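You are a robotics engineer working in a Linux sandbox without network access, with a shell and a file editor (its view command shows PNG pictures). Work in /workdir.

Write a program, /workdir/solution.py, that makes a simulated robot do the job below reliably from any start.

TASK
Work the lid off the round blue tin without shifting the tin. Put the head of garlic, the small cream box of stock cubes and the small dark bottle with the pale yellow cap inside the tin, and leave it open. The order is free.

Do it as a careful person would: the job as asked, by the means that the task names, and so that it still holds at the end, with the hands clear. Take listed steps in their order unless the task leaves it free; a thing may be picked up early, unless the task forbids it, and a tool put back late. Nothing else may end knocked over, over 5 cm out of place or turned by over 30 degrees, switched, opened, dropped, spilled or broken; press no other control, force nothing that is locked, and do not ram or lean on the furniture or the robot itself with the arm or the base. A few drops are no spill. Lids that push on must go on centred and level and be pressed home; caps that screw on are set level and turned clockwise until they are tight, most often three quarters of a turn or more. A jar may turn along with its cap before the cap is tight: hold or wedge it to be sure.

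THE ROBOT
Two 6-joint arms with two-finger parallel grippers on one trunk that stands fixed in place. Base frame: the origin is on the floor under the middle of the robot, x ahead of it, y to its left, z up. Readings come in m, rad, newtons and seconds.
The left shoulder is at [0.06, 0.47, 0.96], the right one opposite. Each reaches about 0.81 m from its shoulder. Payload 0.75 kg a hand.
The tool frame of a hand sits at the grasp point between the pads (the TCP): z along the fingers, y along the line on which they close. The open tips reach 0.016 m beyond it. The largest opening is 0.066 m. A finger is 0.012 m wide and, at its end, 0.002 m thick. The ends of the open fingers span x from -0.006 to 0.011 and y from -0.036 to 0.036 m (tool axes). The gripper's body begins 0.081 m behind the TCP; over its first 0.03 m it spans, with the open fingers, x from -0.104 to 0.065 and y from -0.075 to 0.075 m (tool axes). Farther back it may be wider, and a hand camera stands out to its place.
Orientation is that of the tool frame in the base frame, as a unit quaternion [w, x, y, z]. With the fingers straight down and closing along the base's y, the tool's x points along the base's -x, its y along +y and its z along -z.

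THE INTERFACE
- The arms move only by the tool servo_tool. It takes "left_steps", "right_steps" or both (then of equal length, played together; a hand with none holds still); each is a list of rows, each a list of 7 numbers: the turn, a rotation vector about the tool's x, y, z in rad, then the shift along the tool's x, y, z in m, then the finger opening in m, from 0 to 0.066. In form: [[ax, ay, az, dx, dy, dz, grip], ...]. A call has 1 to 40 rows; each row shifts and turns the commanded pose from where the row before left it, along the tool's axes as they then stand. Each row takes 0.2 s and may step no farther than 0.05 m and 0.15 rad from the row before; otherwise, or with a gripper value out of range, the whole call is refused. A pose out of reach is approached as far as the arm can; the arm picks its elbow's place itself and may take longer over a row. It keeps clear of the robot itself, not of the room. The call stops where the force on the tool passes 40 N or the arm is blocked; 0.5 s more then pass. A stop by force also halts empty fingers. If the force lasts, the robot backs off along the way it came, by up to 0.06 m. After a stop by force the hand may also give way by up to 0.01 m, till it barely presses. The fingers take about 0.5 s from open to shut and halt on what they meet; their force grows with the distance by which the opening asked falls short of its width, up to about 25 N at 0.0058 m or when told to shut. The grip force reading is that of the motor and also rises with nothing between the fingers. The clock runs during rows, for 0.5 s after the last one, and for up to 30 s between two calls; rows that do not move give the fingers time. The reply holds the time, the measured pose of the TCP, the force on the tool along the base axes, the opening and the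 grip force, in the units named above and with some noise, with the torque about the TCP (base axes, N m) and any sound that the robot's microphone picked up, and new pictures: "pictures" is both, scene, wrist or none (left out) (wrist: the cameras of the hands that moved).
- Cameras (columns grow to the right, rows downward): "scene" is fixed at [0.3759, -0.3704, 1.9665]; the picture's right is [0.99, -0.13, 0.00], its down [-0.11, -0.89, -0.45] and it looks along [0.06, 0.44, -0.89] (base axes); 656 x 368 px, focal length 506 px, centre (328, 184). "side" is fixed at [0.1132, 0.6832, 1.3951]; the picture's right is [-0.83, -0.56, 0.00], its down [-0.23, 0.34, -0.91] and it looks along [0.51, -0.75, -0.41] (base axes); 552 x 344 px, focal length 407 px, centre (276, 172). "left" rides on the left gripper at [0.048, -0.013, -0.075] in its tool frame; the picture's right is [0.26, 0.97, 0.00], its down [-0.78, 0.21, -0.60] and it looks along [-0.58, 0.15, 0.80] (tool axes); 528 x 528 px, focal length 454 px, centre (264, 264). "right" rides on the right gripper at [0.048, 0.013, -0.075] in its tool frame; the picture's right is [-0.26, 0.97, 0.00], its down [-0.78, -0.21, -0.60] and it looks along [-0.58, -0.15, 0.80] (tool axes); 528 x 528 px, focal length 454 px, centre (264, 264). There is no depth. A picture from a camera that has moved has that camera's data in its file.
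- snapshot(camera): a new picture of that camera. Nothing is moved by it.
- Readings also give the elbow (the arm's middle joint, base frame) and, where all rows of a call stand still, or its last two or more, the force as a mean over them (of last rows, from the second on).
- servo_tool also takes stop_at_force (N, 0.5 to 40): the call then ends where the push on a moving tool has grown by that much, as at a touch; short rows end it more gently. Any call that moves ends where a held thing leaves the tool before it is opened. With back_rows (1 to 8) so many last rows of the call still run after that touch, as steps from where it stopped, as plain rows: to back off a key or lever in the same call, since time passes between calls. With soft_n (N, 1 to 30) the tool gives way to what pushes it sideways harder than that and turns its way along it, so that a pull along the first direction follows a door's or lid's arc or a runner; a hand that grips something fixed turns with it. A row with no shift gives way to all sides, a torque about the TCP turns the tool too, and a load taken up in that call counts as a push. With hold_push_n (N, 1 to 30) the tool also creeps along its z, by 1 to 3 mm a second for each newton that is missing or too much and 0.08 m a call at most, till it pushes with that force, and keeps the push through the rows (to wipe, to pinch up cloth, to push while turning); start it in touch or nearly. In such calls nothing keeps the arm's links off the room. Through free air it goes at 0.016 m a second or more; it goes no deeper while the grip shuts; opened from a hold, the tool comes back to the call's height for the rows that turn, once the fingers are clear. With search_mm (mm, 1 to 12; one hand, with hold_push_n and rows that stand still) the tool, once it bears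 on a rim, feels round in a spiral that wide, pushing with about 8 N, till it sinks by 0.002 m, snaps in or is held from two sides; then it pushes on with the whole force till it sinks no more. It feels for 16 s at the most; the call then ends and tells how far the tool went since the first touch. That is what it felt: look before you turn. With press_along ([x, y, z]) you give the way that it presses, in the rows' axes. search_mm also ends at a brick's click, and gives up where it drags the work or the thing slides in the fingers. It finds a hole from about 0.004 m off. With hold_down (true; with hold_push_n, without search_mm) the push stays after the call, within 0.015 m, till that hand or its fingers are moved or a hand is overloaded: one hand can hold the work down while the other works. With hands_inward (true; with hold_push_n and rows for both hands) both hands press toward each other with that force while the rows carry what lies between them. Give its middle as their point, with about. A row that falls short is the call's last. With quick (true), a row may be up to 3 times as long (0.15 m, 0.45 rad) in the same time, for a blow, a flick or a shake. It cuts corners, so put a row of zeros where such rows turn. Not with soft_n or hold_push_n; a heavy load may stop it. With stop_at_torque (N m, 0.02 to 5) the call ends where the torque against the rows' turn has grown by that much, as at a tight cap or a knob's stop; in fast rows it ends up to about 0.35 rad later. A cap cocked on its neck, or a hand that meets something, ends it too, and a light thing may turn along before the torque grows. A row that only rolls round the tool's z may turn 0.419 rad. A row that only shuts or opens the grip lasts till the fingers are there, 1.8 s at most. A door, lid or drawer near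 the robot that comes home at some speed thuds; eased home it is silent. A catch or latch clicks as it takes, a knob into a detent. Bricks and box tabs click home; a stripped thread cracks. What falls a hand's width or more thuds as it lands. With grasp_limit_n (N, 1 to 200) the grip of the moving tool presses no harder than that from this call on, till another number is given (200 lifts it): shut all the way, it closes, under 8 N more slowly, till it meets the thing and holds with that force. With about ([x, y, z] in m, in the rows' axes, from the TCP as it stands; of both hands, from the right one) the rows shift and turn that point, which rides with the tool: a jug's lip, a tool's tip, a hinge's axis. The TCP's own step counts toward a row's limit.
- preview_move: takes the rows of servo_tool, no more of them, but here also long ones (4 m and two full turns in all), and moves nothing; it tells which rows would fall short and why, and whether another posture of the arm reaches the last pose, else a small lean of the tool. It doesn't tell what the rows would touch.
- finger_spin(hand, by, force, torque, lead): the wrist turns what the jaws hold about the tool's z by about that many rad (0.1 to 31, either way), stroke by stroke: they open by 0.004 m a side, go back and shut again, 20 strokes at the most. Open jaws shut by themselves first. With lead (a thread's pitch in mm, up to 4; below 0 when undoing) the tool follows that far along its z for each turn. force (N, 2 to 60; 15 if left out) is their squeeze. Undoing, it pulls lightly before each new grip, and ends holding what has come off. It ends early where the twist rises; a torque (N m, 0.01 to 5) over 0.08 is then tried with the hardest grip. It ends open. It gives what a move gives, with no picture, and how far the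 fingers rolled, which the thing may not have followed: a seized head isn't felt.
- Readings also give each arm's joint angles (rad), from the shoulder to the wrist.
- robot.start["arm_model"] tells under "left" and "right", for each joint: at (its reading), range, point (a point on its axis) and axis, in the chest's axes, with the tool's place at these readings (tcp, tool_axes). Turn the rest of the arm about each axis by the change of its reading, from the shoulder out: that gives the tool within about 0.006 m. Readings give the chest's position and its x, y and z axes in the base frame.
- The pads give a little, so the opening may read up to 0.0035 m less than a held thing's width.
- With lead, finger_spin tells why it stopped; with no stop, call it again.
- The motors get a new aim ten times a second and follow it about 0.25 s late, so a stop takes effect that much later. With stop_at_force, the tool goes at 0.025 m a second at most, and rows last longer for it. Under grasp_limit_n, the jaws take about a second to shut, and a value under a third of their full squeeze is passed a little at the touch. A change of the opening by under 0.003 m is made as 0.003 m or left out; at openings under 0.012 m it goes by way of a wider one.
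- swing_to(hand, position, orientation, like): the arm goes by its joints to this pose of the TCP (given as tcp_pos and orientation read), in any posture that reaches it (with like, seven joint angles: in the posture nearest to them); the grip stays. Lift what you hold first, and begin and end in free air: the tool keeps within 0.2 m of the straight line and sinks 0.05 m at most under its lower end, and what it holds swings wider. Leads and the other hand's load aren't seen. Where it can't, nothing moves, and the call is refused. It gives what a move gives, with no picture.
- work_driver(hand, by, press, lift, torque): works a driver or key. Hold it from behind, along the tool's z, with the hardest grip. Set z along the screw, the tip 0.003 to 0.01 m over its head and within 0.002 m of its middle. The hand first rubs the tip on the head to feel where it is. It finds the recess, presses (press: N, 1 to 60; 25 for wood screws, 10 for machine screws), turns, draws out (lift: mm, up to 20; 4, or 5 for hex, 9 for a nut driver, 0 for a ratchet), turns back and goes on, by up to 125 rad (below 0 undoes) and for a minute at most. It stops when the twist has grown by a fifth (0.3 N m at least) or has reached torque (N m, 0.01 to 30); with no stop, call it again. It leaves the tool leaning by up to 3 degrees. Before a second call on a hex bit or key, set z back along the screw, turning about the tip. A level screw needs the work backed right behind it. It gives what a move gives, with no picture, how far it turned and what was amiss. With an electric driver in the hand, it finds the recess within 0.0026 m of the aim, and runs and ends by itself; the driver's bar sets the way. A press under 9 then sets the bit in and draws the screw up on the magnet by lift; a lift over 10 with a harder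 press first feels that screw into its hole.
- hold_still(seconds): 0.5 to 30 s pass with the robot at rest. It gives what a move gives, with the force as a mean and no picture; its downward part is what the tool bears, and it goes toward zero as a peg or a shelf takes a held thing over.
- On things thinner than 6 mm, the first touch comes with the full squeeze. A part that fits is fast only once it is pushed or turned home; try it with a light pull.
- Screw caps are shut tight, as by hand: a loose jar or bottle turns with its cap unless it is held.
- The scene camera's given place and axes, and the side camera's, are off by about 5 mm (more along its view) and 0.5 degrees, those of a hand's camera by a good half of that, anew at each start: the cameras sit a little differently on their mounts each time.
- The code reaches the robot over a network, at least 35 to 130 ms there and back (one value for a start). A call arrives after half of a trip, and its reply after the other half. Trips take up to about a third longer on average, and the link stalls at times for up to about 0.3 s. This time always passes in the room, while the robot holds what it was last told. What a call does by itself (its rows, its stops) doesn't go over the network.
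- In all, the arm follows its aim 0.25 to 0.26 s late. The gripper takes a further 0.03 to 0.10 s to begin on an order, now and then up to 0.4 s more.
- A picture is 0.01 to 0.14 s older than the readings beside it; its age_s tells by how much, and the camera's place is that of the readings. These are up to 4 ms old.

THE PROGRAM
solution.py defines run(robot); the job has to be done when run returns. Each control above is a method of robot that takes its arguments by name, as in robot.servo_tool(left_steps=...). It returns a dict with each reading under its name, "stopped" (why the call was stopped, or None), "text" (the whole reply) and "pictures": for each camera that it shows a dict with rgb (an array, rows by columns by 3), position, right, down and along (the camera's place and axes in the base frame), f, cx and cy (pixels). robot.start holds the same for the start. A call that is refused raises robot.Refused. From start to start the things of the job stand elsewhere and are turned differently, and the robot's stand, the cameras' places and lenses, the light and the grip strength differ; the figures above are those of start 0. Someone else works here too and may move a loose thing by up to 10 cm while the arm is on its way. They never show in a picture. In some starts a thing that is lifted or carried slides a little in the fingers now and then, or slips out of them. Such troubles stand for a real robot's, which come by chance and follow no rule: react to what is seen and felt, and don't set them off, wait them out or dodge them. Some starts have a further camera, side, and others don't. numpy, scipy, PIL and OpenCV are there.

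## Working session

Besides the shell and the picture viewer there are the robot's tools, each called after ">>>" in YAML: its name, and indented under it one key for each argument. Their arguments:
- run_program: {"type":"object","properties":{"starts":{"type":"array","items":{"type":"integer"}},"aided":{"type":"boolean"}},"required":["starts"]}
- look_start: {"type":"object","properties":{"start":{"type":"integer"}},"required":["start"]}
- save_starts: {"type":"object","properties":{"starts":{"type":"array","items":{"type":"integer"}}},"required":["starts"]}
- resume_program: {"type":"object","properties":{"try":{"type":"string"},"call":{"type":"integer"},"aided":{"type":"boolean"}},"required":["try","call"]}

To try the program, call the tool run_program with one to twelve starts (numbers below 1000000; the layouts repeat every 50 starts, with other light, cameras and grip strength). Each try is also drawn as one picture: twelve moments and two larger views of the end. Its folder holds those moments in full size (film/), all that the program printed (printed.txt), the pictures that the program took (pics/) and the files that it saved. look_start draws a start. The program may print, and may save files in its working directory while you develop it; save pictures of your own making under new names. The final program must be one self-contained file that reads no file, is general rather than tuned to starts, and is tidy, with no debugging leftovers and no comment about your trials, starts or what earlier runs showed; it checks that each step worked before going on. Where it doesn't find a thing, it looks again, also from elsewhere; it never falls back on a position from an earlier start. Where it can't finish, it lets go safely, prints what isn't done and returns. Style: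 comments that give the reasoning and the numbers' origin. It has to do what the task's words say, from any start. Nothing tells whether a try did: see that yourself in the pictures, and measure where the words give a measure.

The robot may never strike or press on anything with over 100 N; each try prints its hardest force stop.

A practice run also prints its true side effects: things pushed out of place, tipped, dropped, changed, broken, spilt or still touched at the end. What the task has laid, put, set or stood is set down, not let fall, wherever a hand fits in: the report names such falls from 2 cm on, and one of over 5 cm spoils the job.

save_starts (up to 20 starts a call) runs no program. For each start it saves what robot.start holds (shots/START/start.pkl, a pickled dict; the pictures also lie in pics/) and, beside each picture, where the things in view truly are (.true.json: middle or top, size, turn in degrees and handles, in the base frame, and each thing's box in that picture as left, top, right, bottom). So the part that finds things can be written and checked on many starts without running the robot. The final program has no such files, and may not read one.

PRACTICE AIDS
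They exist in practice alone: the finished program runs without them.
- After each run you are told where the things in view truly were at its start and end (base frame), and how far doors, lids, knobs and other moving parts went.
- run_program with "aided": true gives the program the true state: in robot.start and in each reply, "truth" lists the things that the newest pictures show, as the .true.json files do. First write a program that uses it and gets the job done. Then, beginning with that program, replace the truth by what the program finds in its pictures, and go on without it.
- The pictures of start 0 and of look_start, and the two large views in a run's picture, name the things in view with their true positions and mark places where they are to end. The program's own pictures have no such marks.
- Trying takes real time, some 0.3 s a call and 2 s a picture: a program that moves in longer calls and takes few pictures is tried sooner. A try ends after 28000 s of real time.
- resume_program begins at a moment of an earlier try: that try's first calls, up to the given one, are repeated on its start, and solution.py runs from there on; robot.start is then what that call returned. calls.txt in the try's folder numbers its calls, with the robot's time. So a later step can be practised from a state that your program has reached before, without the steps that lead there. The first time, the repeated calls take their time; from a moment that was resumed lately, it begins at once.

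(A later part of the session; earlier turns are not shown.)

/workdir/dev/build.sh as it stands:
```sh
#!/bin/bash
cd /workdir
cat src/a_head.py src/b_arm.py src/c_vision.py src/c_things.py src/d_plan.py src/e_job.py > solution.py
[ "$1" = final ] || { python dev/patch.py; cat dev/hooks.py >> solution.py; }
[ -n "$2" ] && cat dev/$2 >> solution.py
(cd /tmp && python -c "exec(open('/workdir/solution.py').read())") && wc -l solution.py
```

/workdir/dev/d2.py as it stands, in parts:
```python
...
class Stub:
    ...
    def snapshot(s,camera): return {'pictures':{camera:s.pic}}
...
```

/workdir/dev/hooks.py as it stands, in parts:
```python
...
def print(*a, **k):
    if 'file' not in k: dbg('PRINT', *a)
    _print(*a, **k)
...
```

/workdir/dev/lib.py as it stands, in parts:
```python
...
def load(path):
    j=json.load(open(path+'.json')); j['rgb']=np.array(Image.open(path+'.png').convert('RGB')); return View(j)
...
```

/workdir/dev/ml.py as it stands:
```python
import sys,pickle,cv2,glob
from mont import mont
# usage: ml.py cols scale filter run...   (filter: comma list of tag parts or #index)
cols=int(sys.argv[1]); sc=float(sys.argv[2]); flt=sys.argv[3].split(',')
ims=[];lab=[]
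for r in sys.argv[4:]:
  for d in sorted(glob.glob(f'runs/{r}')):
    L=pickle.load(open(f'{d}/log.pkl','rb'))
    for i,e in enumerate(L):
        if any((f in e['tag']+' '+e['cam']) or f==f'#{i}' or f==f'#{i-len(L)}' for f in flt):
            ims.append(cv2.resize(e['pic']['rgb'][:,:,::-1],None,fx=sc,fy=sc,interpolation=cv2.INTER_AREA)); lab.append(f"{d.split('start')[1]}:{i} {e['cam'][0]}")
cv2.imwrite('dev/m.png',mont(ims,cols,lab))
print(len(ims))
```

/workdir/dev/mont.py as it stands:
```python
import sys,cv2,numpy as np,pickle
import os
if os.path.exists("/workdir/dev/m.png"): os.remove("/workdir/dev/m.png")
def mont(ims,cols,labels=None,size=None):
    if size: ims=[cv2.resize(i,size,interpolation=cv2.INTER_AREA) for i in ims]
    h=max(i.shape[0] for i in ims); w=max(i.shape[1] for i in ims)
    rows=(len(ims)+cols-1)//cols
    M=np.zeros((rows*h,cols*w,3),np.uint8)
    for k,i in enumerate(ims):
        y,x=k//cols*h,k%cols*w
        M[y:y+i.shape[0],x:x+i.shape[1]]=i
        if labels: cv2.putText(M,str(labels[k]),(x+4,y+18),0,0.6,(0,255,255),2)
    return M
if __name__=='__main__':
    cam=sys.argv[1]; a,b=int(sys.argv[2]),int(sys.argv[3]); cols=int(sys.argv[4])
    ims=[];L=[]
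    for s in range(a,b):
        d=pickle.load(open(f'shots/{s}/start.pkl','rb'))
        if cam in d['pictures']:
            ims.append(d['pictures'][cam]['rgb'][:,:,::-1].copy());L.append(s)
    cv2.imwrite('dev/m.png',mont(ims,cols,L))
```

>>> run_program:
  starts: [253,259,152,302,303,308,310,305,306,307,313,300]
  aided: true

```text
start 253: the program ran to its end; ended at 95 s after 66 calls; force stops 0; side effects: none; picture: runs/028_start253/film.png
truly, at the start (base frame, m): biscuit tin middle [0.49, -0.07, 0.952], turned -90.0 degrees; bottle of vanilla essence middle [0.659, 0.102, 0.965], turned 124.0 degrees; head of garlic middle [0.371, -0.268, 0.933], turned -132.0 degrees; box of stock cubes middle [0.587, 0.183, 0.935], turned 137.0 degrees; lid middle [0.49, -0.07, 0.998], turned -90.0 degrees
truly, at the end (base frame, m): biscuit tin middle [0.492, -0.068, 0.952], turned -90.0 degrees; bottle of vanilla essence middle [0.659, 0.102, 0.965], turned 124.0 degrees; head of garlic middle [0.371, -0.268, 0.933], turned -132.0 degrees; box of stock cubes middle [0.587, 0.183, 0.935], turned 137.0 degrees; rice cooker lever middle [0.533, -0.462, 0.974], slid to -0.0 (shut 0.0, open 0.016); lid middle [0.517, 0.431, 0.93], turned -62.0 degrees; rice cooker lid middle [0.69, -0.44, 1.135], turned -90.0 degrees
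truly, parts that move: rice cooker lever slides from 0 (shut) to 16 (open) mm: -0 at the start, -0 to -0 on the way, -0 at the end; third counter drawer slides from 0 (shut) to 370 (open) mm: 0 at the start, 0 to 0 on the way, 0 at the end; second counter drawer slides from 0 (shut) to 370 (open) mm: 0 at the start, 0 to 0 on the way, 0 at the end
Not done: the box of stock cubes is not in the tin, the head of garlic is not in the tin, the small bottle is not in the tin.

start 259: the program ran to its end; ended at 85 s after 63 calls; force stops 0; side effects: none; picture: runs/028_start259/film.png
truly, at the start (base frame, m): biscuit tin middle [0.44, -0.07, 0.952], turned -90.0 degrees; bottle of vanilla essence middle [0.646, 0.113, 0.965], turned -108.0 degrees; head of garlic middle [0.312, -0.258, 0.933], turned -65.0 degrees; box of stock cubes middle [0.432, 0.25, 0.935], turned 43.0 degrees; lid middle [0.44, -0.07, 0.998], turned -90.0 degrees
truly, at the end (base frame, m): biscuit tin middle [0.443, -0.068, 0.952], turned -90.0 degrees; bottle of vanilla essence middle [0.646, 0.113, 0.965], turned -108.0 degrees; head of garlic middle [0.312, -0.258, 0.933], turned -65.0 degrees; box of stock cubes middle [0.432, 0.25, 0.935], turned 43.0 degrees; rice cooker lever middle [0.483, -0.462, 0.974], slid to -0.0 (shut 0.0, open 0.016); lid middle [0.489, 0.477, 0.93], turned -35.0 degrees; rice cooker lid middle [0.64, -0.44, 1.135], turned -90.0 degrees; rice cooker pot middle [0.64, -0.44, 1.033], turned -90.0 degrees; rice cooker middle [0.634, -0.441, 1.005], turned -82.0 degrees
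truly, parts that move: rice cooker lever slides from 0 (shut) to 16 (open) mm: -0 at the start, -0 to -0 on the way, -0 at the end; third counter drawer slides from 0 (shut) to 370 (open) mm: 0 at the start, 0 to 0 on the way, 0 at the end
Not done: the box of stock cubes is not in the tin, the head of garlic is not in the tin, the small bottle is not in the tin.

start 152: the program ran to its end; ended at 93 s after 66 calls; force stops 1, the hardest at 40 N; side effects: none; picture: runs/028_start152/film.png
truly, at the start (base frame, m): biscuit tin middle [0.44, -0.12, 0.952], turned -90.0 degrees; bottle of vanilla essence middle [0.672, 0.048, 0.965], turned -104.0 degrees; head of garlic middle [0.32, -0.269, 0.933], turned 56.0 degrees; box of stock cubes middle [0.349, 0.181, 0.935], turned -135.0 degrees; lid middle [0.44, -0.12, 0.998], turned -90.0 degrees
truly, at the end (base frame, m): biscuit tin middle [0.441, -0.12, 0.952], turned -90.0 degrees; bottle of vanilla essence middle [0.672, 0.048, 0.965], turned -104.0 degrees; head of garlic middle [0.32, -0.269, 0.933], turned 56.0 degrees; box of stock cubes middle [0.349, 0.181, 0.935], turned -135.0 degrees; rice cooker lever middle [0.483, -0.512, 0.974], slid to -0.0 (shut 0.0, open 0.016); lid middle [0.508, 0.399, 0.93], turned -52.0 degrees; rice cooker lid middle [0.64, -0.49, 1.135], turned -90.0 degrees; rice cooker pot middle [0.64, -0.49, 1.033], turned -90.0 degrees; rice cooker middle [0.634, -0.491, 1.005], turned -82.0 degrees
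truly, parts that move: rice cooker lever slides from 0 (shut) to 16 (open) mm: -0 at the start, -0 to -0 on the way, -0 at the end; third counter drawer slides from 0 (shut) to 370 (open) mm: 0 at the start, 0 to 0 on the way, 0 at the end
Not done: the box of stock cubes is not in the tin, the head of garlic is not in the tin, the small bottle is not in the tin.

start 302: the program ran to its end; ended at 94 s after 66 calls; force stops 1, the hardest at 40 N; side effects: none; picture: runs/028_start302/film.png
truly, at the start (base frame, m): biscuit tin middle [0.44, -0.12, 0.952], turned -90.0 degrees; bottle of vanilla essence middle [0.672, 0.048, 0.965], turned -104.0 degrees; head of garlic middle [0.32, -0.269, 0.933], turned 56.0 degrees; box of stock cubes middle [0.349, 0.181, 0.935], turned -135.0 degrees; lid middle [0.44, -0.12, 0.998], turned -90.0 degrees; rice cooker lever middle [0.483, -0.512, 0.974], slid to -0.0 (shut 0.0, open 0.016); jar of honey middle [0.68, -0.16, 0.962], turned -75.0 degrees
truly, at the end (base frame, m): biscuit tin middle [0.437, -0.121, 0.952], turned -90.0 degrees; bottle of vanilla essence middle [0.672, 0.048, 0.965], turned -104.0 degrees; head of garlic middle [0.32, -0.269, 0.933], turned 56.0 degrees; box of stock cubes middle [0.349, 0.181, 0.935], turned -135.0 degrees; rice cooker lever middle [0.483, -0.512, 0.974], slid to -0.0 (shut 0.0, open 0.016); lid middle [0.498, 0.398, 0.93], turned -51.0 degrees; rice cooker lid middle [0.64, -0.49, 1.135], turned -90.0 degrees; rice cooker pot middle [0.64, -0.49, 1.033], turned -90.0 degrees; rice cooker middle [0.634, -0.491, 1.005], turned -82.0 degrees
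truly, parts that move: rice cooker lever slides from 0 (shut) to 16 (open) mm: -0 at the start, -0 to -0 on the way, -0 at the end
Not done: the box of stock cubes is not in the tin, the head of garlic is not in the tin, the small bottle is not in the tin.

start 303: the program ran to its end; ended at 130 s after 90 calls; force stops 0; side effects: none; picture: runs/028_start303/film.png
truly, at the start (base frame, m): biscuit tin middle [0.49, -0.07, 0.952], turned -90.0 degrees; bottle of vanilla essence middle [0.659, 0.102, 0.965], turned 124.0 degrees; head of garlic middle [0.371, -0.268, 0.933], turned -132.0 degrees; box of stock cubes middle [0.587, 0.183, 0.935], turned 137.0 degrees; lid middle [0.49, -0.07, 0.998], turned -90.0 degrees
truly, at the end (base frame, m): biscuit tin middle [0.49, -0.069, 0.952], turned -90.0 degrees; bottle of vanilla essence middle [0.659, 0.102, 0.965], turned 124.0 degrees; head of garlic middle [0.371, -0.268, 0.933], turned -132.0 degrees; box of stock cubes middle [0.587, 0.183, 0.935], turned 137.0 degrees; rice cooker lever middle [0.533, -0.462, 0.974], slid to -0.0 (shut 0.0, open 0.016); lid middle [0.489, 0.429, 0.93], turned -57.0 degrees; rice cooker lid middle [0.69, -0.44, 1.135], turned -90.0 degrees
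truly, parts that move: rice cooker lever slides from 0 (shut) to 16 (open) mm: -0 at the start, -0 to -0 on the way, -0 at the end; third counter drawer slides from 0 (shut) to 370 (open) mm: 0 at the start, 0 to 0 on the way, 0 at the end
Trouble with the lid: the fingers do not get down to the knob.
Not done: the box of stock cubes is not in the tin, the head of garlic is not in the tin, the small bottle is not in the tin.

start 308: the program ran to its end; ended at 70 s after 48 calls; force stops 0; side effects: none; picture: runs/028_start308/film.png
truly, at the start (base frame, m): biscuit tin middle [0.54, -0.02, 0.952], turned -90.0 degrees; bottle of vanilla essence middle [0.724, 0.185, 0.965], turned -46.0 degrees; head of garlic middle [0.517, -0.21, 0.933], turned -177.0 degrees; box of stock cubes middle [0.583, 0.179, 0.935], turned 124.0 degrees; lid middle [0.54, -0.02, 0.998], turned -90.0 degrees
truly, at the end (base frame, m): biscuit tin middle [0.542, -0.018, 0.952], turned -90.0 degrees; bottle of vanilla essence middle [0.724, 0.185, 0.965], turned -46.0 degrees; head of garlic middle [0.517, -0.21, 0.933], turned -177.0 degrees; box of stock cubes middle [0.583, 0.179, 0.935], turned 124.0 degrees; rice cooker lever middle [0.583, -0.412, 0.974], slid to -0.0 (shut 0.0, open 0.016); lid middle [0.624, 0.388, 0.93], turned -51.0 degrees
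truly, parts that move: rice cooker lever slides from 0 (shut) to 16 (open) mm: -0 at the start, -0 to -0 on the way, -0 at the end; third counter drawer slides from 0 (shut) to 370 (open) mm: 0 at the start, 0 to 0 on the way, 0 at the end; second counter drawer slides from 0 (shut) to 370 (open) mm: 0 at the start, 0 to 0 on the way, 0 at the end; first counter drawer slides from 0 (shut) to 370 (open) mm: 0 at the start, 0 to 0 on the way, 0 at the end
Trouble with the lid: the left arm stopped: the held thing left the tool.
Not done: the box of stock cubes is not in the tin, the head of garlic is not in the tin, the small bottle is not in the tin.

start 310: the program ran to its end; ended at 92 s after 64 calls; force stops 0; side effects: none; picture: runs/028_start310/film.png
truly, at the start (base frame, m): biscuit tin middle [0.49, -0.07, 0.952], turned -90.0 degrees; bottle of vanilla essence middle [0.673, 0.055, 0.965], turned -91.0 degrees; head of garlic middle [0.362, -0.237, 0.933], turned 173.0 degrees; box of stock cubes middle [0.495, 0.258, 0.935], turned 98.0 degrees; lid middle [0.49, -0.07, 0.998], turned -90.0 degrees
truly, at the end (base frame, m): biscuit tin middle [0.49, -0.069, 0.952], turned -90.0 degrees; bottle of vanilla essence middle [0.673, 0.055, 0.965], turned -91.0 degrees; head of garlic middle [0.362, -0.237, 0.933], turned 173.0 degrees; box of stock cubes middle [0.495, 0.258, 0.935], turned 98.0 degrees; lid middle [0.472, 0.469, 0.93], turned -46.0 degrees; rice cooker lever middle [0.533, -0.462, 0.974], slid to -0.0 (shut 0.0, open 0.016); rice cooker lid middle [0.69, -0.44, 1.135], turned -90.0 degrees
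truly, parts that move: rice cooker lever slides from 0 (shut) to 16 (open) mm: -0 at the start, -0 to -0 on the way, -0 at the end; third counter drawer slides from 0 (shut) to 370 (open) mm: 0 at the start, 0 to 0 on the way, 0 at the end; second counter drawer slides from 0 (shut) to 370 (open) mm: 0 at the start, 0 to 0 on the way, 0 at the end
Not done: the box of stock cubes is not in the tin, the head of garlic is not in the tin, the small bottle is not in the tin.

start 305: the program ran to its end; ended at 123 s after 87 calls; force stops 0; side effects: none; picture: runs/028_start305/film.png
truly, at the start (base frame, m): biscuit tin middle [0.44, -0.07, 0.952], turned -90.0 degrees; bottle of vanilla essence middle [0.601, 0.017, 0.965], turned -36.0 degrees; head of garlic middle [0.342, -0.326, 0.933], turned 54.0 degrees; box of stock cubes middle [0.439, 0.135, 0.935], turned -151.0 degrees; lid middle [0.44, -0.07, 0.998], turned -90.0 degrees; rice cooker lever middle [0.483, -0.462, 0.974], slid to -0.0 (shut 0.0, open 0.016); rice cooker lid middle [0.64, -0.44, 1.135], turned -90.0 degrees
truly, at the end (base frame, m): biscuit tin middle [0.439, -0.069, 0.952], turned -90.0 degrees; bottle of vanilla essence middle [0.601, 0.017, 0.965], turned -36.0 degrees; head of garlic middle [0.342, -0.326, 0.933], turned 54.0 degrees; box of stock cubes middle [0.439, 0.135, 0.935], turned -151.0 degrees; rice cooker lever middle [0.483, -0.462, 0.974], slid to -0.0 (shut 0.0, open 0.016); lid middle [0.507, 0.393, 0.93], turned -41.0 degrees; rice cooker lid middle [0.64, -0.44, 1.135], turned -90.0 degrees; rice cooker pot middle [0.64, -0.44, 1.033], turned -90.0 degrees; rice cooker middle [0.634, -0.441, 1.005], turned -82.0 degrees
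truly, parts that move: rice cooker lever slides from 0 (shut) to 16 (open) mm: -0 at the start, -0 to -0 on the way, -0 at the end
Trouble with the lid: the fingers do not get down to the knob.
Not done: the box of stock cubes is not in the tin, the head of garlic is not in the tin, the small bottle is not in the tin.

start 306: the program ran to its end; ended at 87 s after 64 calls; force stops 0; side effects: none; picture: runs/028_start306/film.png
truly, at the start (base frame, m): biscuit tin middle [0.44, -0.07, 0.952], turned -90.0 degrees; bottle of vanilla essence middle [0.618, 0.073, 0.965], turned 58.0 degrees; head of garlic middle [0.394, -0.297, 0.933], turned 177.0 degrees; box of stock cubes middle [0.368, 0.167, 0.935], turned 32.0 degrees; lid middle [0.44, -0.07, 0.998], turned -90.0 degrees
truly, at the end (base frame, m): biscuit tin middle [0.441, -0.069, 0.952], turned -90.0 degrees; bottle of vanilla essence middle [0.618, 0.073, 0.965], turned 58.0 degrees; head of garlic middle [0.394, -0.297, 0.933], turned 177.0 degrees; box of stock cubes middle [0.368, 0.167, 0.935], turned 32.0 degrees; rice cooker lever middle [0.483, -0.462, 0.974], slid to -0.0 (shut 0.0, open 0.016); lid middle [0.466, 0.429, 0.93], turned -41.0 degrees; rice cooker lid middle [0.64, -0.44, 1.135], turned -90.0 degrees; rice cooker pot middle [0.64, -0.44, 1.033], turned -90.0 degrees; rice cooker middle [0.634, -0.441, 1.005], turned -82.0 degrees
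truly, parts that move: rice cooker lever slides from 0 (shut) to 16 (open) mm: -0 at the start, -0 to -0 on the way, -0 at the end; third counter drawer slides from 0 (shut) to 370 (open) mm: 0 at the start, 0 to 0 on the way, 0 at the end
Not done: the box of stock cubes is not in the tin, the head of garlic is not in the tin, the small bottle is not in the tin.

start 307: the program ran to its end; ended at 85 s after 63 calls; force stops 0; side effects: none; picture: runs/028_start307/film.png
truly, at the start (base frame, m): biscuit tin middle [0.44, 0.08, 0.952], turned -90.0 degrees; bottle of vanilla essence middle [0.626, 0.262, 0.965], turned -84.0 degrees; head of garlic middle [0.356, -0.215, 0.933], turned 6.0 degrees; box of stock cubes middle [0.405, 0.231, 0.935], turned 71.0 degrees; lid middle [0.44, 0.08, 0.998], turned -90.0 degrees; rice cooker lever middle [0.483, -0.312, 0.974], slid to -0.0 (shut 0.0, open 0.016); rice cooker lid middle [0.64, -0.29, 1.135], turned -90.0 degrees; rice cooker pot middle [0.64, -0.29, 1.033], turned -90.0 degrees; rice cooker middle [0.634, -0.291, 1.005], turned -82.0 degrees
truly, at the end (base frame, m): biscuit tin middle [0.441, 0.081, 0.952], turned -90.0 degrees; bottle of vanilla essence middle [0.626, 0.262, 0.965], turned -84.0 degrees; head of garlic middle [0.356, -0.215, 0.933], turned 6.0 degrees; box of stock cubes middle [0.405, 0.231, 0.935], turned 71.0 degrees; lid middle [0.498, 0.487, 0.929], turned -42.0 degrees; rice cooker lever middle [0.483, -0.312, 0.974], slid to -0.0 (shut 0.0, open 0.016); rice cooker lid middle [0.64, -0.29, 1.135], turned -90.0 degrees
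truly, parts that move: rice cooker lever slides from 0 (shut) to 16 (open) mm: -0 at the start, -0 to -0 on the way, -0 at the end
Not done: the box of stock cubes is not in the tin, the head of garlic is not in the tin, the small bottle is not in the tin.

start 313: the program ran to its end; ended at 118 s after 87 calls; force stops 0; side effects: none; picture: runs/028_start313/film.png
truly, at the start (base frame, m): biscuit tin middle [0.44, 0.08, 0.952], turned -90.0 degrees; bottle of vanilla essence middle [0.592, 0.202, 0.965], turned -84.0 degrees; head of garlic middle [0.427, -0.089, 0.933], turned 33.0 degrees; box of stock cubes middle [0.484, 0.234, 0.935], turned -73.0 degrees; lid middle [0.44, 0.08, 0.998], turned -90.0 degrees; rice cooker lever middle [0.483, -0.312, 0.974], slid to -0.0 (shut 0.0, open 0.016); rice cooker lid middle [0.64, -0.29, 1.135], turned -90.0 degrees; rice cooker pot middle [0.64, -0.29, 1.033], turned -90.0 degrees; rice cooker middle [0.634, -0.291, 1.005], turned -82.0 degrees; cumin jar middle [0.68, 0.12, 0.955], turned -75.0 degrees
truly, at the end (base frame, m): biscuit tin middle [0.439, 0.08, 0.952], turned -90.0 degrees; bottle of vanilla essence middle [0.592, 0.202, 0.965], turned -84.0 degrees; head of garlic middle [0.427, -0.089, 0.933], turned 33.0 degrees; box of stock cubes middle [0.484, 0.234, 0.935], turned -73.0 degrees; lid middle [0.508, 0.5, 0.93], turned -40.0 degrees; rice cooker lever middle [0.483, -0.312, 0.974], slid to -0.0 (shut 0.0, open 0.016)
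truly, parts that move: rice cooker lever slides from 0 (shut) to 16 (open) mm: -0 at the start, -0 to -0 on the way, -0 at the end; third counter drawer slides from 0 (shut) to 370 (open) mm: 0 at the start, 0 to 0 on the way, 0 at the end; second counter drawer slides from 0 (shut) to 370 (open) mm: 0 at the start, 0 to 0 on the way, 0 at the end
Trouble with the lid: the fingers do not get down to the knob.
Not done: the box of stock cubes is not in the tin, the head of garlic is not in the tin, the small bottle is not in the tin.

start 300: the program ran to its end; ended at 87 s after 65 calls; force stops 0; side effects: none; picture: runs/028_start300/film.png
truly, at the start (base frame, m): biscuit tin middle [0.49, 0.03, 0.952], turned -90.0 degrees; bottle of vanilla essence middle [0.748, 0.17, 0.965], turned 18.0 degrees; head of garlic middle [0.371, -0.126, 0.933], turned 113.0 degrees; box of stock cubes middle [0.407, 0.257, 0.935], turned -114.0 degrees; lid middle [0.49, 0.03, 0.998], turned -90.0 degrees; rice cooker lever middle [0.533, -0.362, 0.974], slid to -0.0 (shut 0.0, open 0.016); rice cooker lid middle [0.69, -0.34, 1.135], turned -90.0 degrees; rice cooker pot middle [0.69, -0.34, 1.033], turned -90.0 degrees; rice cooker middle [0.684, -0.341, 1.005], turned -82.0 degrees
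truly, at the end (base frame, m): biscuit tin middle [0.492, 0.032, 0.952], turned -90.0 degrees; bottle of vanilla essence middle [0.748, 0.17, 0.965], turned 18.0 degrees; head of garlic middle [0.371, -0.126, 0.933], turned 113.0 degrees; box of stock cubes middle [0.407, 0.257, 0.935], turned -114.0 degrees; rice cooker lever middle [0.533, -0.362, 0.974], slid to -0.0 (shut 0.0, open 0.016); lid middle [0.552, 0.492, 0.93], turned -43.0 degrees
truly, parts that move: rice cooker lever slides from 0 (shut) to 16 (open) mm: -0 at the start, -0 to -0 on the way, -0 at the end; third counter drawer slides from 0 (shut) to 370 (open) mm: 0 at the start, 0 to 0 on the way, 0 at the end; second counter drawer slides from 0 (shut) to 370 (open) mm: 0 at the start, 0 to 0 on the way, 0 at the end; first counter drawer slides from 0 (shut) to 370 (open) mm: 0 at the start, 0 to 0 on the way, 0 at the end
Not done: the box of stock cubes is not in the tin, the head of garlic is not in the tin, the small bottle is not in the tin.
```

```bash
cd /workdir && for d in runs/028_start*; do echo == $d; grep -E "KNOB|DOWN|STOP|HEARD|Trouble" $d/dbg.txt | cut -c1-150; done; python dev/ml.py 8 0.38 'knob grip,knob carried' '028_start*'
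```

```text
== runs/028_start152
[42] STOP servo_tool stopped in row 8 (left hand): the force on the tool passed its limit at 40 N (the readings are from after the stop); the commande
[56] DOWN 1.2 ()  w 0.0661
[58] KNOB grip lid-tcp [ -0.6   2.3 -16.7] tilt 0 w 0.018 tin [0.44, -0.12, 0.952]
[62] HEARD ['heard: pop']
[67] KNOB carried lid-tcp [  4.    0.4 -17. ] tilt 1 w 0.018 tin [0.441, -0.12, 0.952]
[84] DOWN 2.9 ()  w 0.018
== runs/028_start253
[56] DOWN 1.8 ()  w 0.0661
[58] KNOB grip lid-tcp [  1.2  -0.7 -17.9] tilt 0 w 0.019 tin [0.492, -0.068, 0.952]
[62] HEARD ['heard: pop']
[67] KNOB carried lid-tcp [  2.1  -1.8 -19.6] tilt 1 w 0.0186 tin [0.492, -0.068, 0.952]
[85] DOWN 3.9 ()  w 0.0186
== runs/028_start259
[50] DOWN 3.5 ()  w 0.0661
[52] KNOB grip lid-tcp [ -0.1  -1.2 -20.1] tilt 0 w 0.0196 tin [0.443, -0.068, 0.952]
[55] HEARD ['heard: pop']
[61] KNOB carried lid-tcp [-13.6  -1.  -21.6] tilt 1 w 0.0182 tin [0.443, -0.068, 0.952]
[77] DOWN 3.7 ()  w 0.0182
== runs/028_start300
[50] DOWN 3.6 ()  w 0.066
[52] HEARD ['heard: pop']
[52] KNOB grip lid-tcp [ -0.    0.5 -20.1] tilt 0 w 0.02 tin [0.492, 0.032, 0.952]
[61] KNOB carried lid-tcp [ -1.3  -0.2 -23.9] tilt 1 w 0.0202 tin [0.492, 0.032, 0.952]
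[78] DOWN 4.9 ()  w 0.0202
== runs/028_start302
[42] STOP servo_tool stopped in row 8 (left hand): the force on the tool passed its limit at 40 N (the readings are from after the stop); the commande
[57] DOWN 2.8 ()  w 0.066
[59] HEARD ['heard: pop']
[59] KNOB grip lid-tcp [  0.  -1. -18.] tilt 0 w 0.0191 tin [0.438, -0.121, 0.952]
[68] KNOB carried lid-tcp [ -1.3  -1.1 -20.5] tilt 2 w 0.0178 tin [0.437, -0.121, 0.952]
[85] DOWN 3.6 ()  w 0.0178
== runs/028_start303
[52] DOWN 6.5 ()  w 0.066
[54] PRINT Trouble with the lid: the fingers do not get down to the knob.
[90] DOWN 1.1 ()  w 0.066
[93] KNOB grip lid-tcp [ -1.2  -1.3 -17.7] tilt 0 w 0.0184 tin [0.49, -0.07, 0.952]
[96] HEARD ['heard: pop']
[102] KNOB carried lid-tcp [ -5.   -2.6 -19.5] tilt 1 w 0.0184 tin [0.49, -0.069, 0.952]
[120] DOWN 3.6 ()  w 0.0184
== runs/028_start305
[52] DOWN 4.1 ()  w 0.0661
[54] PRINT Trouble with the lid: the fingers do not get down to the knob.
[86] DOWN 3.0 ()  w 0.0661
[89] HEARD ['heard: pop']
[89] KNOB grip lid-tcp [  3.   -2.1 -20.7] tilt 0 w 0.0199 tin [0.44, -0.07, 0.952]
[97] KNOB carried lid-tcp [  6.9  -2.6 -25.5] tilt 4 w 0.0196 tin [0.439, -0.069, 0.952]
[114] DOWN 6.4 ()  w 0.0196
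== runs/028_start306
[51] DOWN 2.3 ()  w 0.066
[53] HEARD ['heard: pop']
[53] KNOB grip lid-tcp [ -0.5  -1.7 -19.3] tilt 0 w 0.0199 tin [0.441, -0.069, 0.952]
[62] KNOB carried lid-tcp [  2.6  -2.  -20.3] tilt 1 w 0.0199 tin [0.441, -0.069, 0.952]
[78] DOWN 2.9 ()  w 0.0197
== runs/028_start307
[50] DOWN 3.2 ()  w 0.066
[52] HEARD ['heard: pop']
[52] KNOB grip lid-tcp [ -0.   -0.7 -19.4] tilt 0 w 0.0198 tin [0.441, 0.081, 0.952]
[60] KNOB carried lid-tcp [ -3.2  -2.1 -19.3] tilt 1 w 0.0198 tin [0.441, 0.081, 0.952]
[75] DOWN 2.4 ()  w 0.0198
== runs/028_start308
[54] DOWN 2.9 ()  w 0.0659
[57] HEARD ['heard: pop']
[57] KNOB grip lid-tcp [  0.   -0.4 -21.9] tilt 0 w 0.02 tin [0.542, -0.019, 0.952]
[65] STOP servo_tool stopped in row 14 (left hand): the held thing left the tool; the commanded pose is now the measured one
[65] PRINT Trouble with the lid: the left arm stopped: the held thing left the tool.
== runs/028_start310
[54] DOWN 2.5 ()  w 0.0659
[57] KNOB grip lid-tcp [  0.8  -1.3 -18.9] tilt 0 w 0.0192 tin [0.49, -0.069, 0.952]
[60] HEARD ['heard: pop']
[66] KNOB carried lid-tcp [  0.2  -1.5 -18.2] tilt 2 w 0.0181 tin [0.49, -0.069, 0.952]
[83] DOWN 1.6 ()  w 0.0181
== runs/028_start313
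[50] DOWN 4.8 ()  w 0.066
[52] PRINT Trouble with the lid: the fingers do not get down to the knob.
[82] DOWN 3.7 ()  w 0.066
[84] KNOB grip lid-tcp [  0.4   0.8 -19.9] tilt 0 w 0.0196 tin [0.44, 0.08, 0.952]
[87] HEARD ['heard: pop']
[92] KNOB carried lid-tcp [  4.9   0.  -17.6] tilt 2 w 0.0196 tin [0.439, 0.08, 0.952]
[109] DOWN 0.6 ()  w 0.02
23
```

View /workdir/dev/m.png

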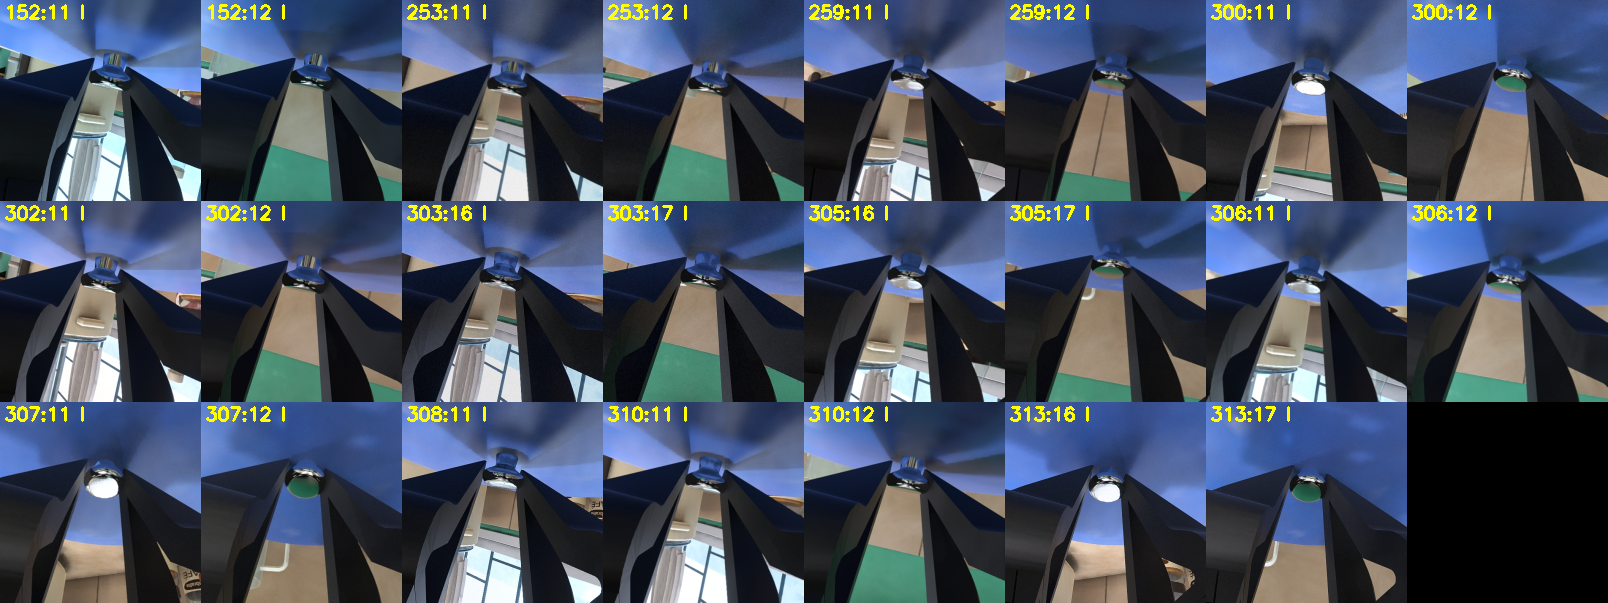

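```bash
cd /workdir && cat > dev/t38.py <<'EOF'
import pickle,cv2,numpy as np,sys
from mont import mont
ims=[];lab=[]
for s in sys.argv[2:]:
    L=pickle.load(open(f'runs/{sys.argv[1]}_start{s}/log.pkl','rb'))
    for e in L:
        if e['tag'].startswith('knob'):
            im=e['pic']['rgb'][::-1,::-1,::-1][528-290:528-100,528-400:528-180]
            im=np.clip(255*(im/255.)**0.7,0,255).astype(np.uint8)
            ims.append(cv2.resize(im,None,fx=1.8,fy=1.8,interpolation=cv2.INTER_CUBIC)); lab.append(f"{s} {e['tag']} {e['width']}")
cv2.imwrite('dev/m.png',mont(ims,4,lab))
EOF
python dev/t38.py 028 305 300 152 306 307 308; for s in 308 307 313; do awk '/SPOT/{f=1} f{print} /grip l 0.0 /{if(f) exit}' runs/028_start$s/dbg.txt | grep -v "  see" | cut -c1-150 | tail -9; done
```

```text
[50]   cr l [ 529.2  -18.8 1026.2] err [1.2 0.  0.2]
[51]   cr l [ 529.2  -18.8 1022.2] err [1.  0.3 1.1]
[52]   cr l [ 529.2  -18.8 1018.2] err [0.7 0.  2.2]
[53]   cr l [ 529.2  -18.8 1014.2] err [ 1.  -0.3  3.5]
[54]   cr l [ 529.2  -18.8 1010.5] err [1.9 0.5 6.6]
[54] DOWN 2.9 ()  w 0.0659
[55]   go l [ 531.1  -18.3 1017.1] tilt 47 err [ 0.8  1.1 -0.3] [0.1 0.  0.1] trim [ 0.3  2.6 -4.9] w 0.0659
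[57] HEARD ['heard: pop']
[57]   grip l 0.0 0.02
[46]   cr l [ 434.9   76.9 1026.3] err [-0.2  0.5  0.1]
[47]   cr l [ 434.9   76.9 1022.3] err [-0.6  0.8 -1. ]
[48]   cr l [ 434.9   76.9 1018.3] err [-0.2  0.4  0.6]
[49]   cr l [ 434.9   76.9 1014.3] err [-0.4  0.6  3.1]
[50]   cr l [ 434.9   76.9 1010.7] err [-0.5  0.7  6.9]
[50] DOWN 3.2 ()  w 0.066
[51]   go l [ 434.4   77.7 1017.6] tilt 13 err [0.7 0.8 0.5] [-0.1 -0.1  0.1] trim [ 0.1 -1.5 -8. ] w 0.066
[52] HEARD ['heard: pop']
[52]   grip l 0.0 0.0198
[77]   cr l [ 438.4   93.5 1030.3] err [ 0.2 -0.7 -0.5]
[78]   cr l [ 438.4   93.5 1026.3] err [ 0.1 -0.6 -0.6]
[79]   cr l [ 438.4   93.5 1022.3] err [-0.  -1.   0.9]
[80]   cr l [ 438.4   93.5 1018.3] err [-0.3 -0.8 -0.1]
[81]   cr l [ 438.4   93.5 1014.3] err [-0.4 -0.7  4.1]
[82]   cr l [ 438.4   93.5 1010.7] err [-0.4 -0.6  7.4]
[82] DOWN 3.7 ()  w 0.066
[83]   go l [ 438.    92.9 1018. ] tilt 13 err [-0.4  0.4  0.5] [-0.2 -0.2  0. ] trim [-0.6  0.1 -8.1] w 0.066
[84]   grip l 0.0 0.0196
```

View /workdir/dev/m.png

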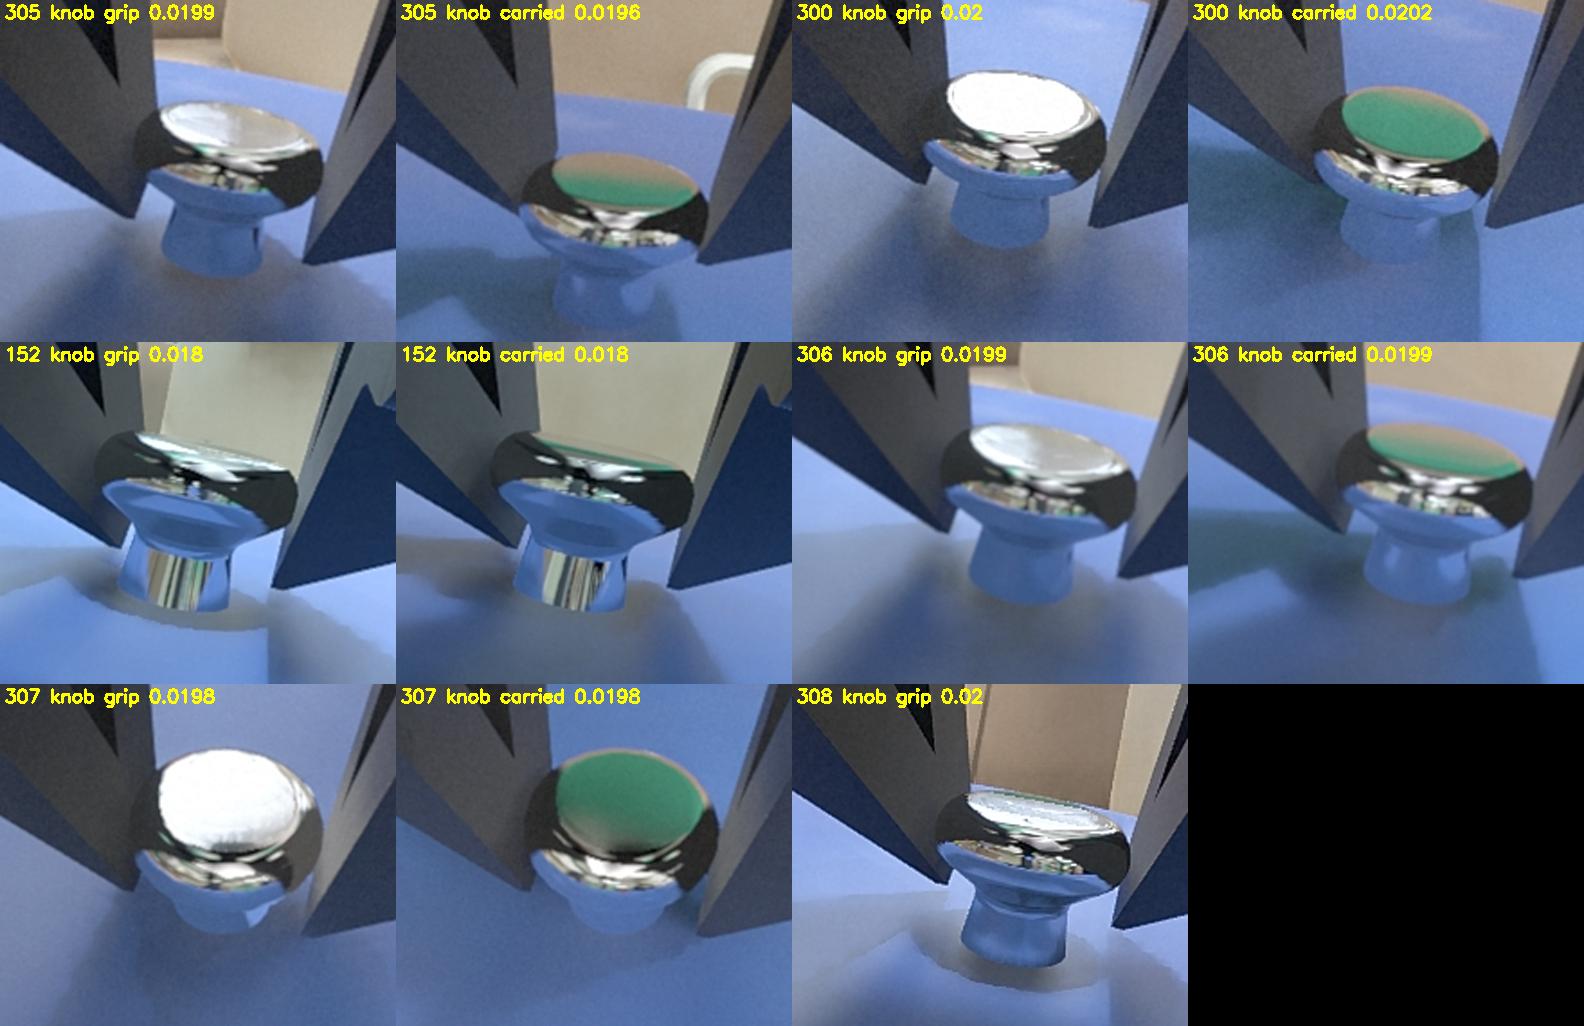

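```bash
cd /workdir && cat > dev/probe_fall.py <<'EOF'


# ---- dev: where the lid goes after leaving the fingers
def run(robot):
    print(robot.start.get('stopped'), robot.start['left_tcp_pos'], robot.start['left_width'])
    for k in range(10):
        r = robot.snapshot(camera='scene' if k % 2 == 0 else 'side')
        T = r['truth']['things'] if isinstance(r['truth'], dict) else r['truth']
        print(r.get('clock'), [(o['centre'], o.get('tilt')) for o in T if o['name'] == 'lid'])
EOF
dev/build.sh hooks probe_fall.py
```

```text
1745 solution.py
```

>>> resume_program:
  try: "024_start253"
  call: 42
  aided: true

```text
start 253: the program ran to its end; ended at 67 s after 10 calls; force stops 0; side effects: biscuit tin/cap is still touched; picture: runs/029_start253/film.png
truly, at the start (base frame, m): biscuit tin middle [0.49, -0.07, 0.952], turned -90.0 degrees; bottle of vanilla essence middle [0.659, 0.102, 0.965], turned 124.0 degrees; head of garlic middle [0.371, -0.268, 0.933], turned -132.0 degrees; box of stock cubes middle [0.587, 0.183, 0.935], turned 137.0 degrees; lid middle [0.49, -0.07, 0.998], turned -90.0 degrees
truly, at the end (base frame, m): biscuit tin middle [0.492, -0.068, 0.952], turned -90.0 degrees; bottle of vanilla essence middle [0.659, 0.102, 0.965], turned 124.0 degrees; head of garlic middle [0.371, -0.268, 0.933], turned -132.0 degrees; box of stock cubes middle [0.587, 0.183, 0.935], turned 137.0 degrees; lid middle [0.509, 0.432, 1.076], turned -63.0 degrees; rice cooker lever middle [0.533, -0.462, 0.974], slid to -0.0 (shut 0.0, open 0.016); jug of lemonade middle [0.793, 0.29, 0.995], turned 110.0 degrees; tin of peas middle [0.82, 0.155, 0.952], turned -75.0 degrees; rice cooker lid middle [0.69,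 -0.44, 1.135], turned -90.0 degrees
truly, parts that move: rice cooker lever slides from 0 (shut) to 16 (open) mm: -0 at the start, -0 to -0 on the way, -0 at the end
None [0.5071, 0.4309, 1.0957] 0.0201
None [([0.509, 0.431, 1.076], 1)]
None [([0.509, 0.431, 1.076], 1)]
None [([0.509, 0.431, 1.076], 1)]
None [([0.509, 0.432, 1.076], 1)]
None [([0.509, 0.432, 1.076], 1)]
None [([0.509, 0.432, 1.076], 1)]
None [([0.509, 0.432, 1.076], 1)]
None [([0.509, 0.432, 1.076], 1)]
None [([0.509, 0.432, 1.076], 1)]
None [([0.509, 0.432, 1.076], 1)]
```

```bash
cd /workdir && python dev/t38.py 028 253 259 302 303 310 313
```

```text
(no output)
```

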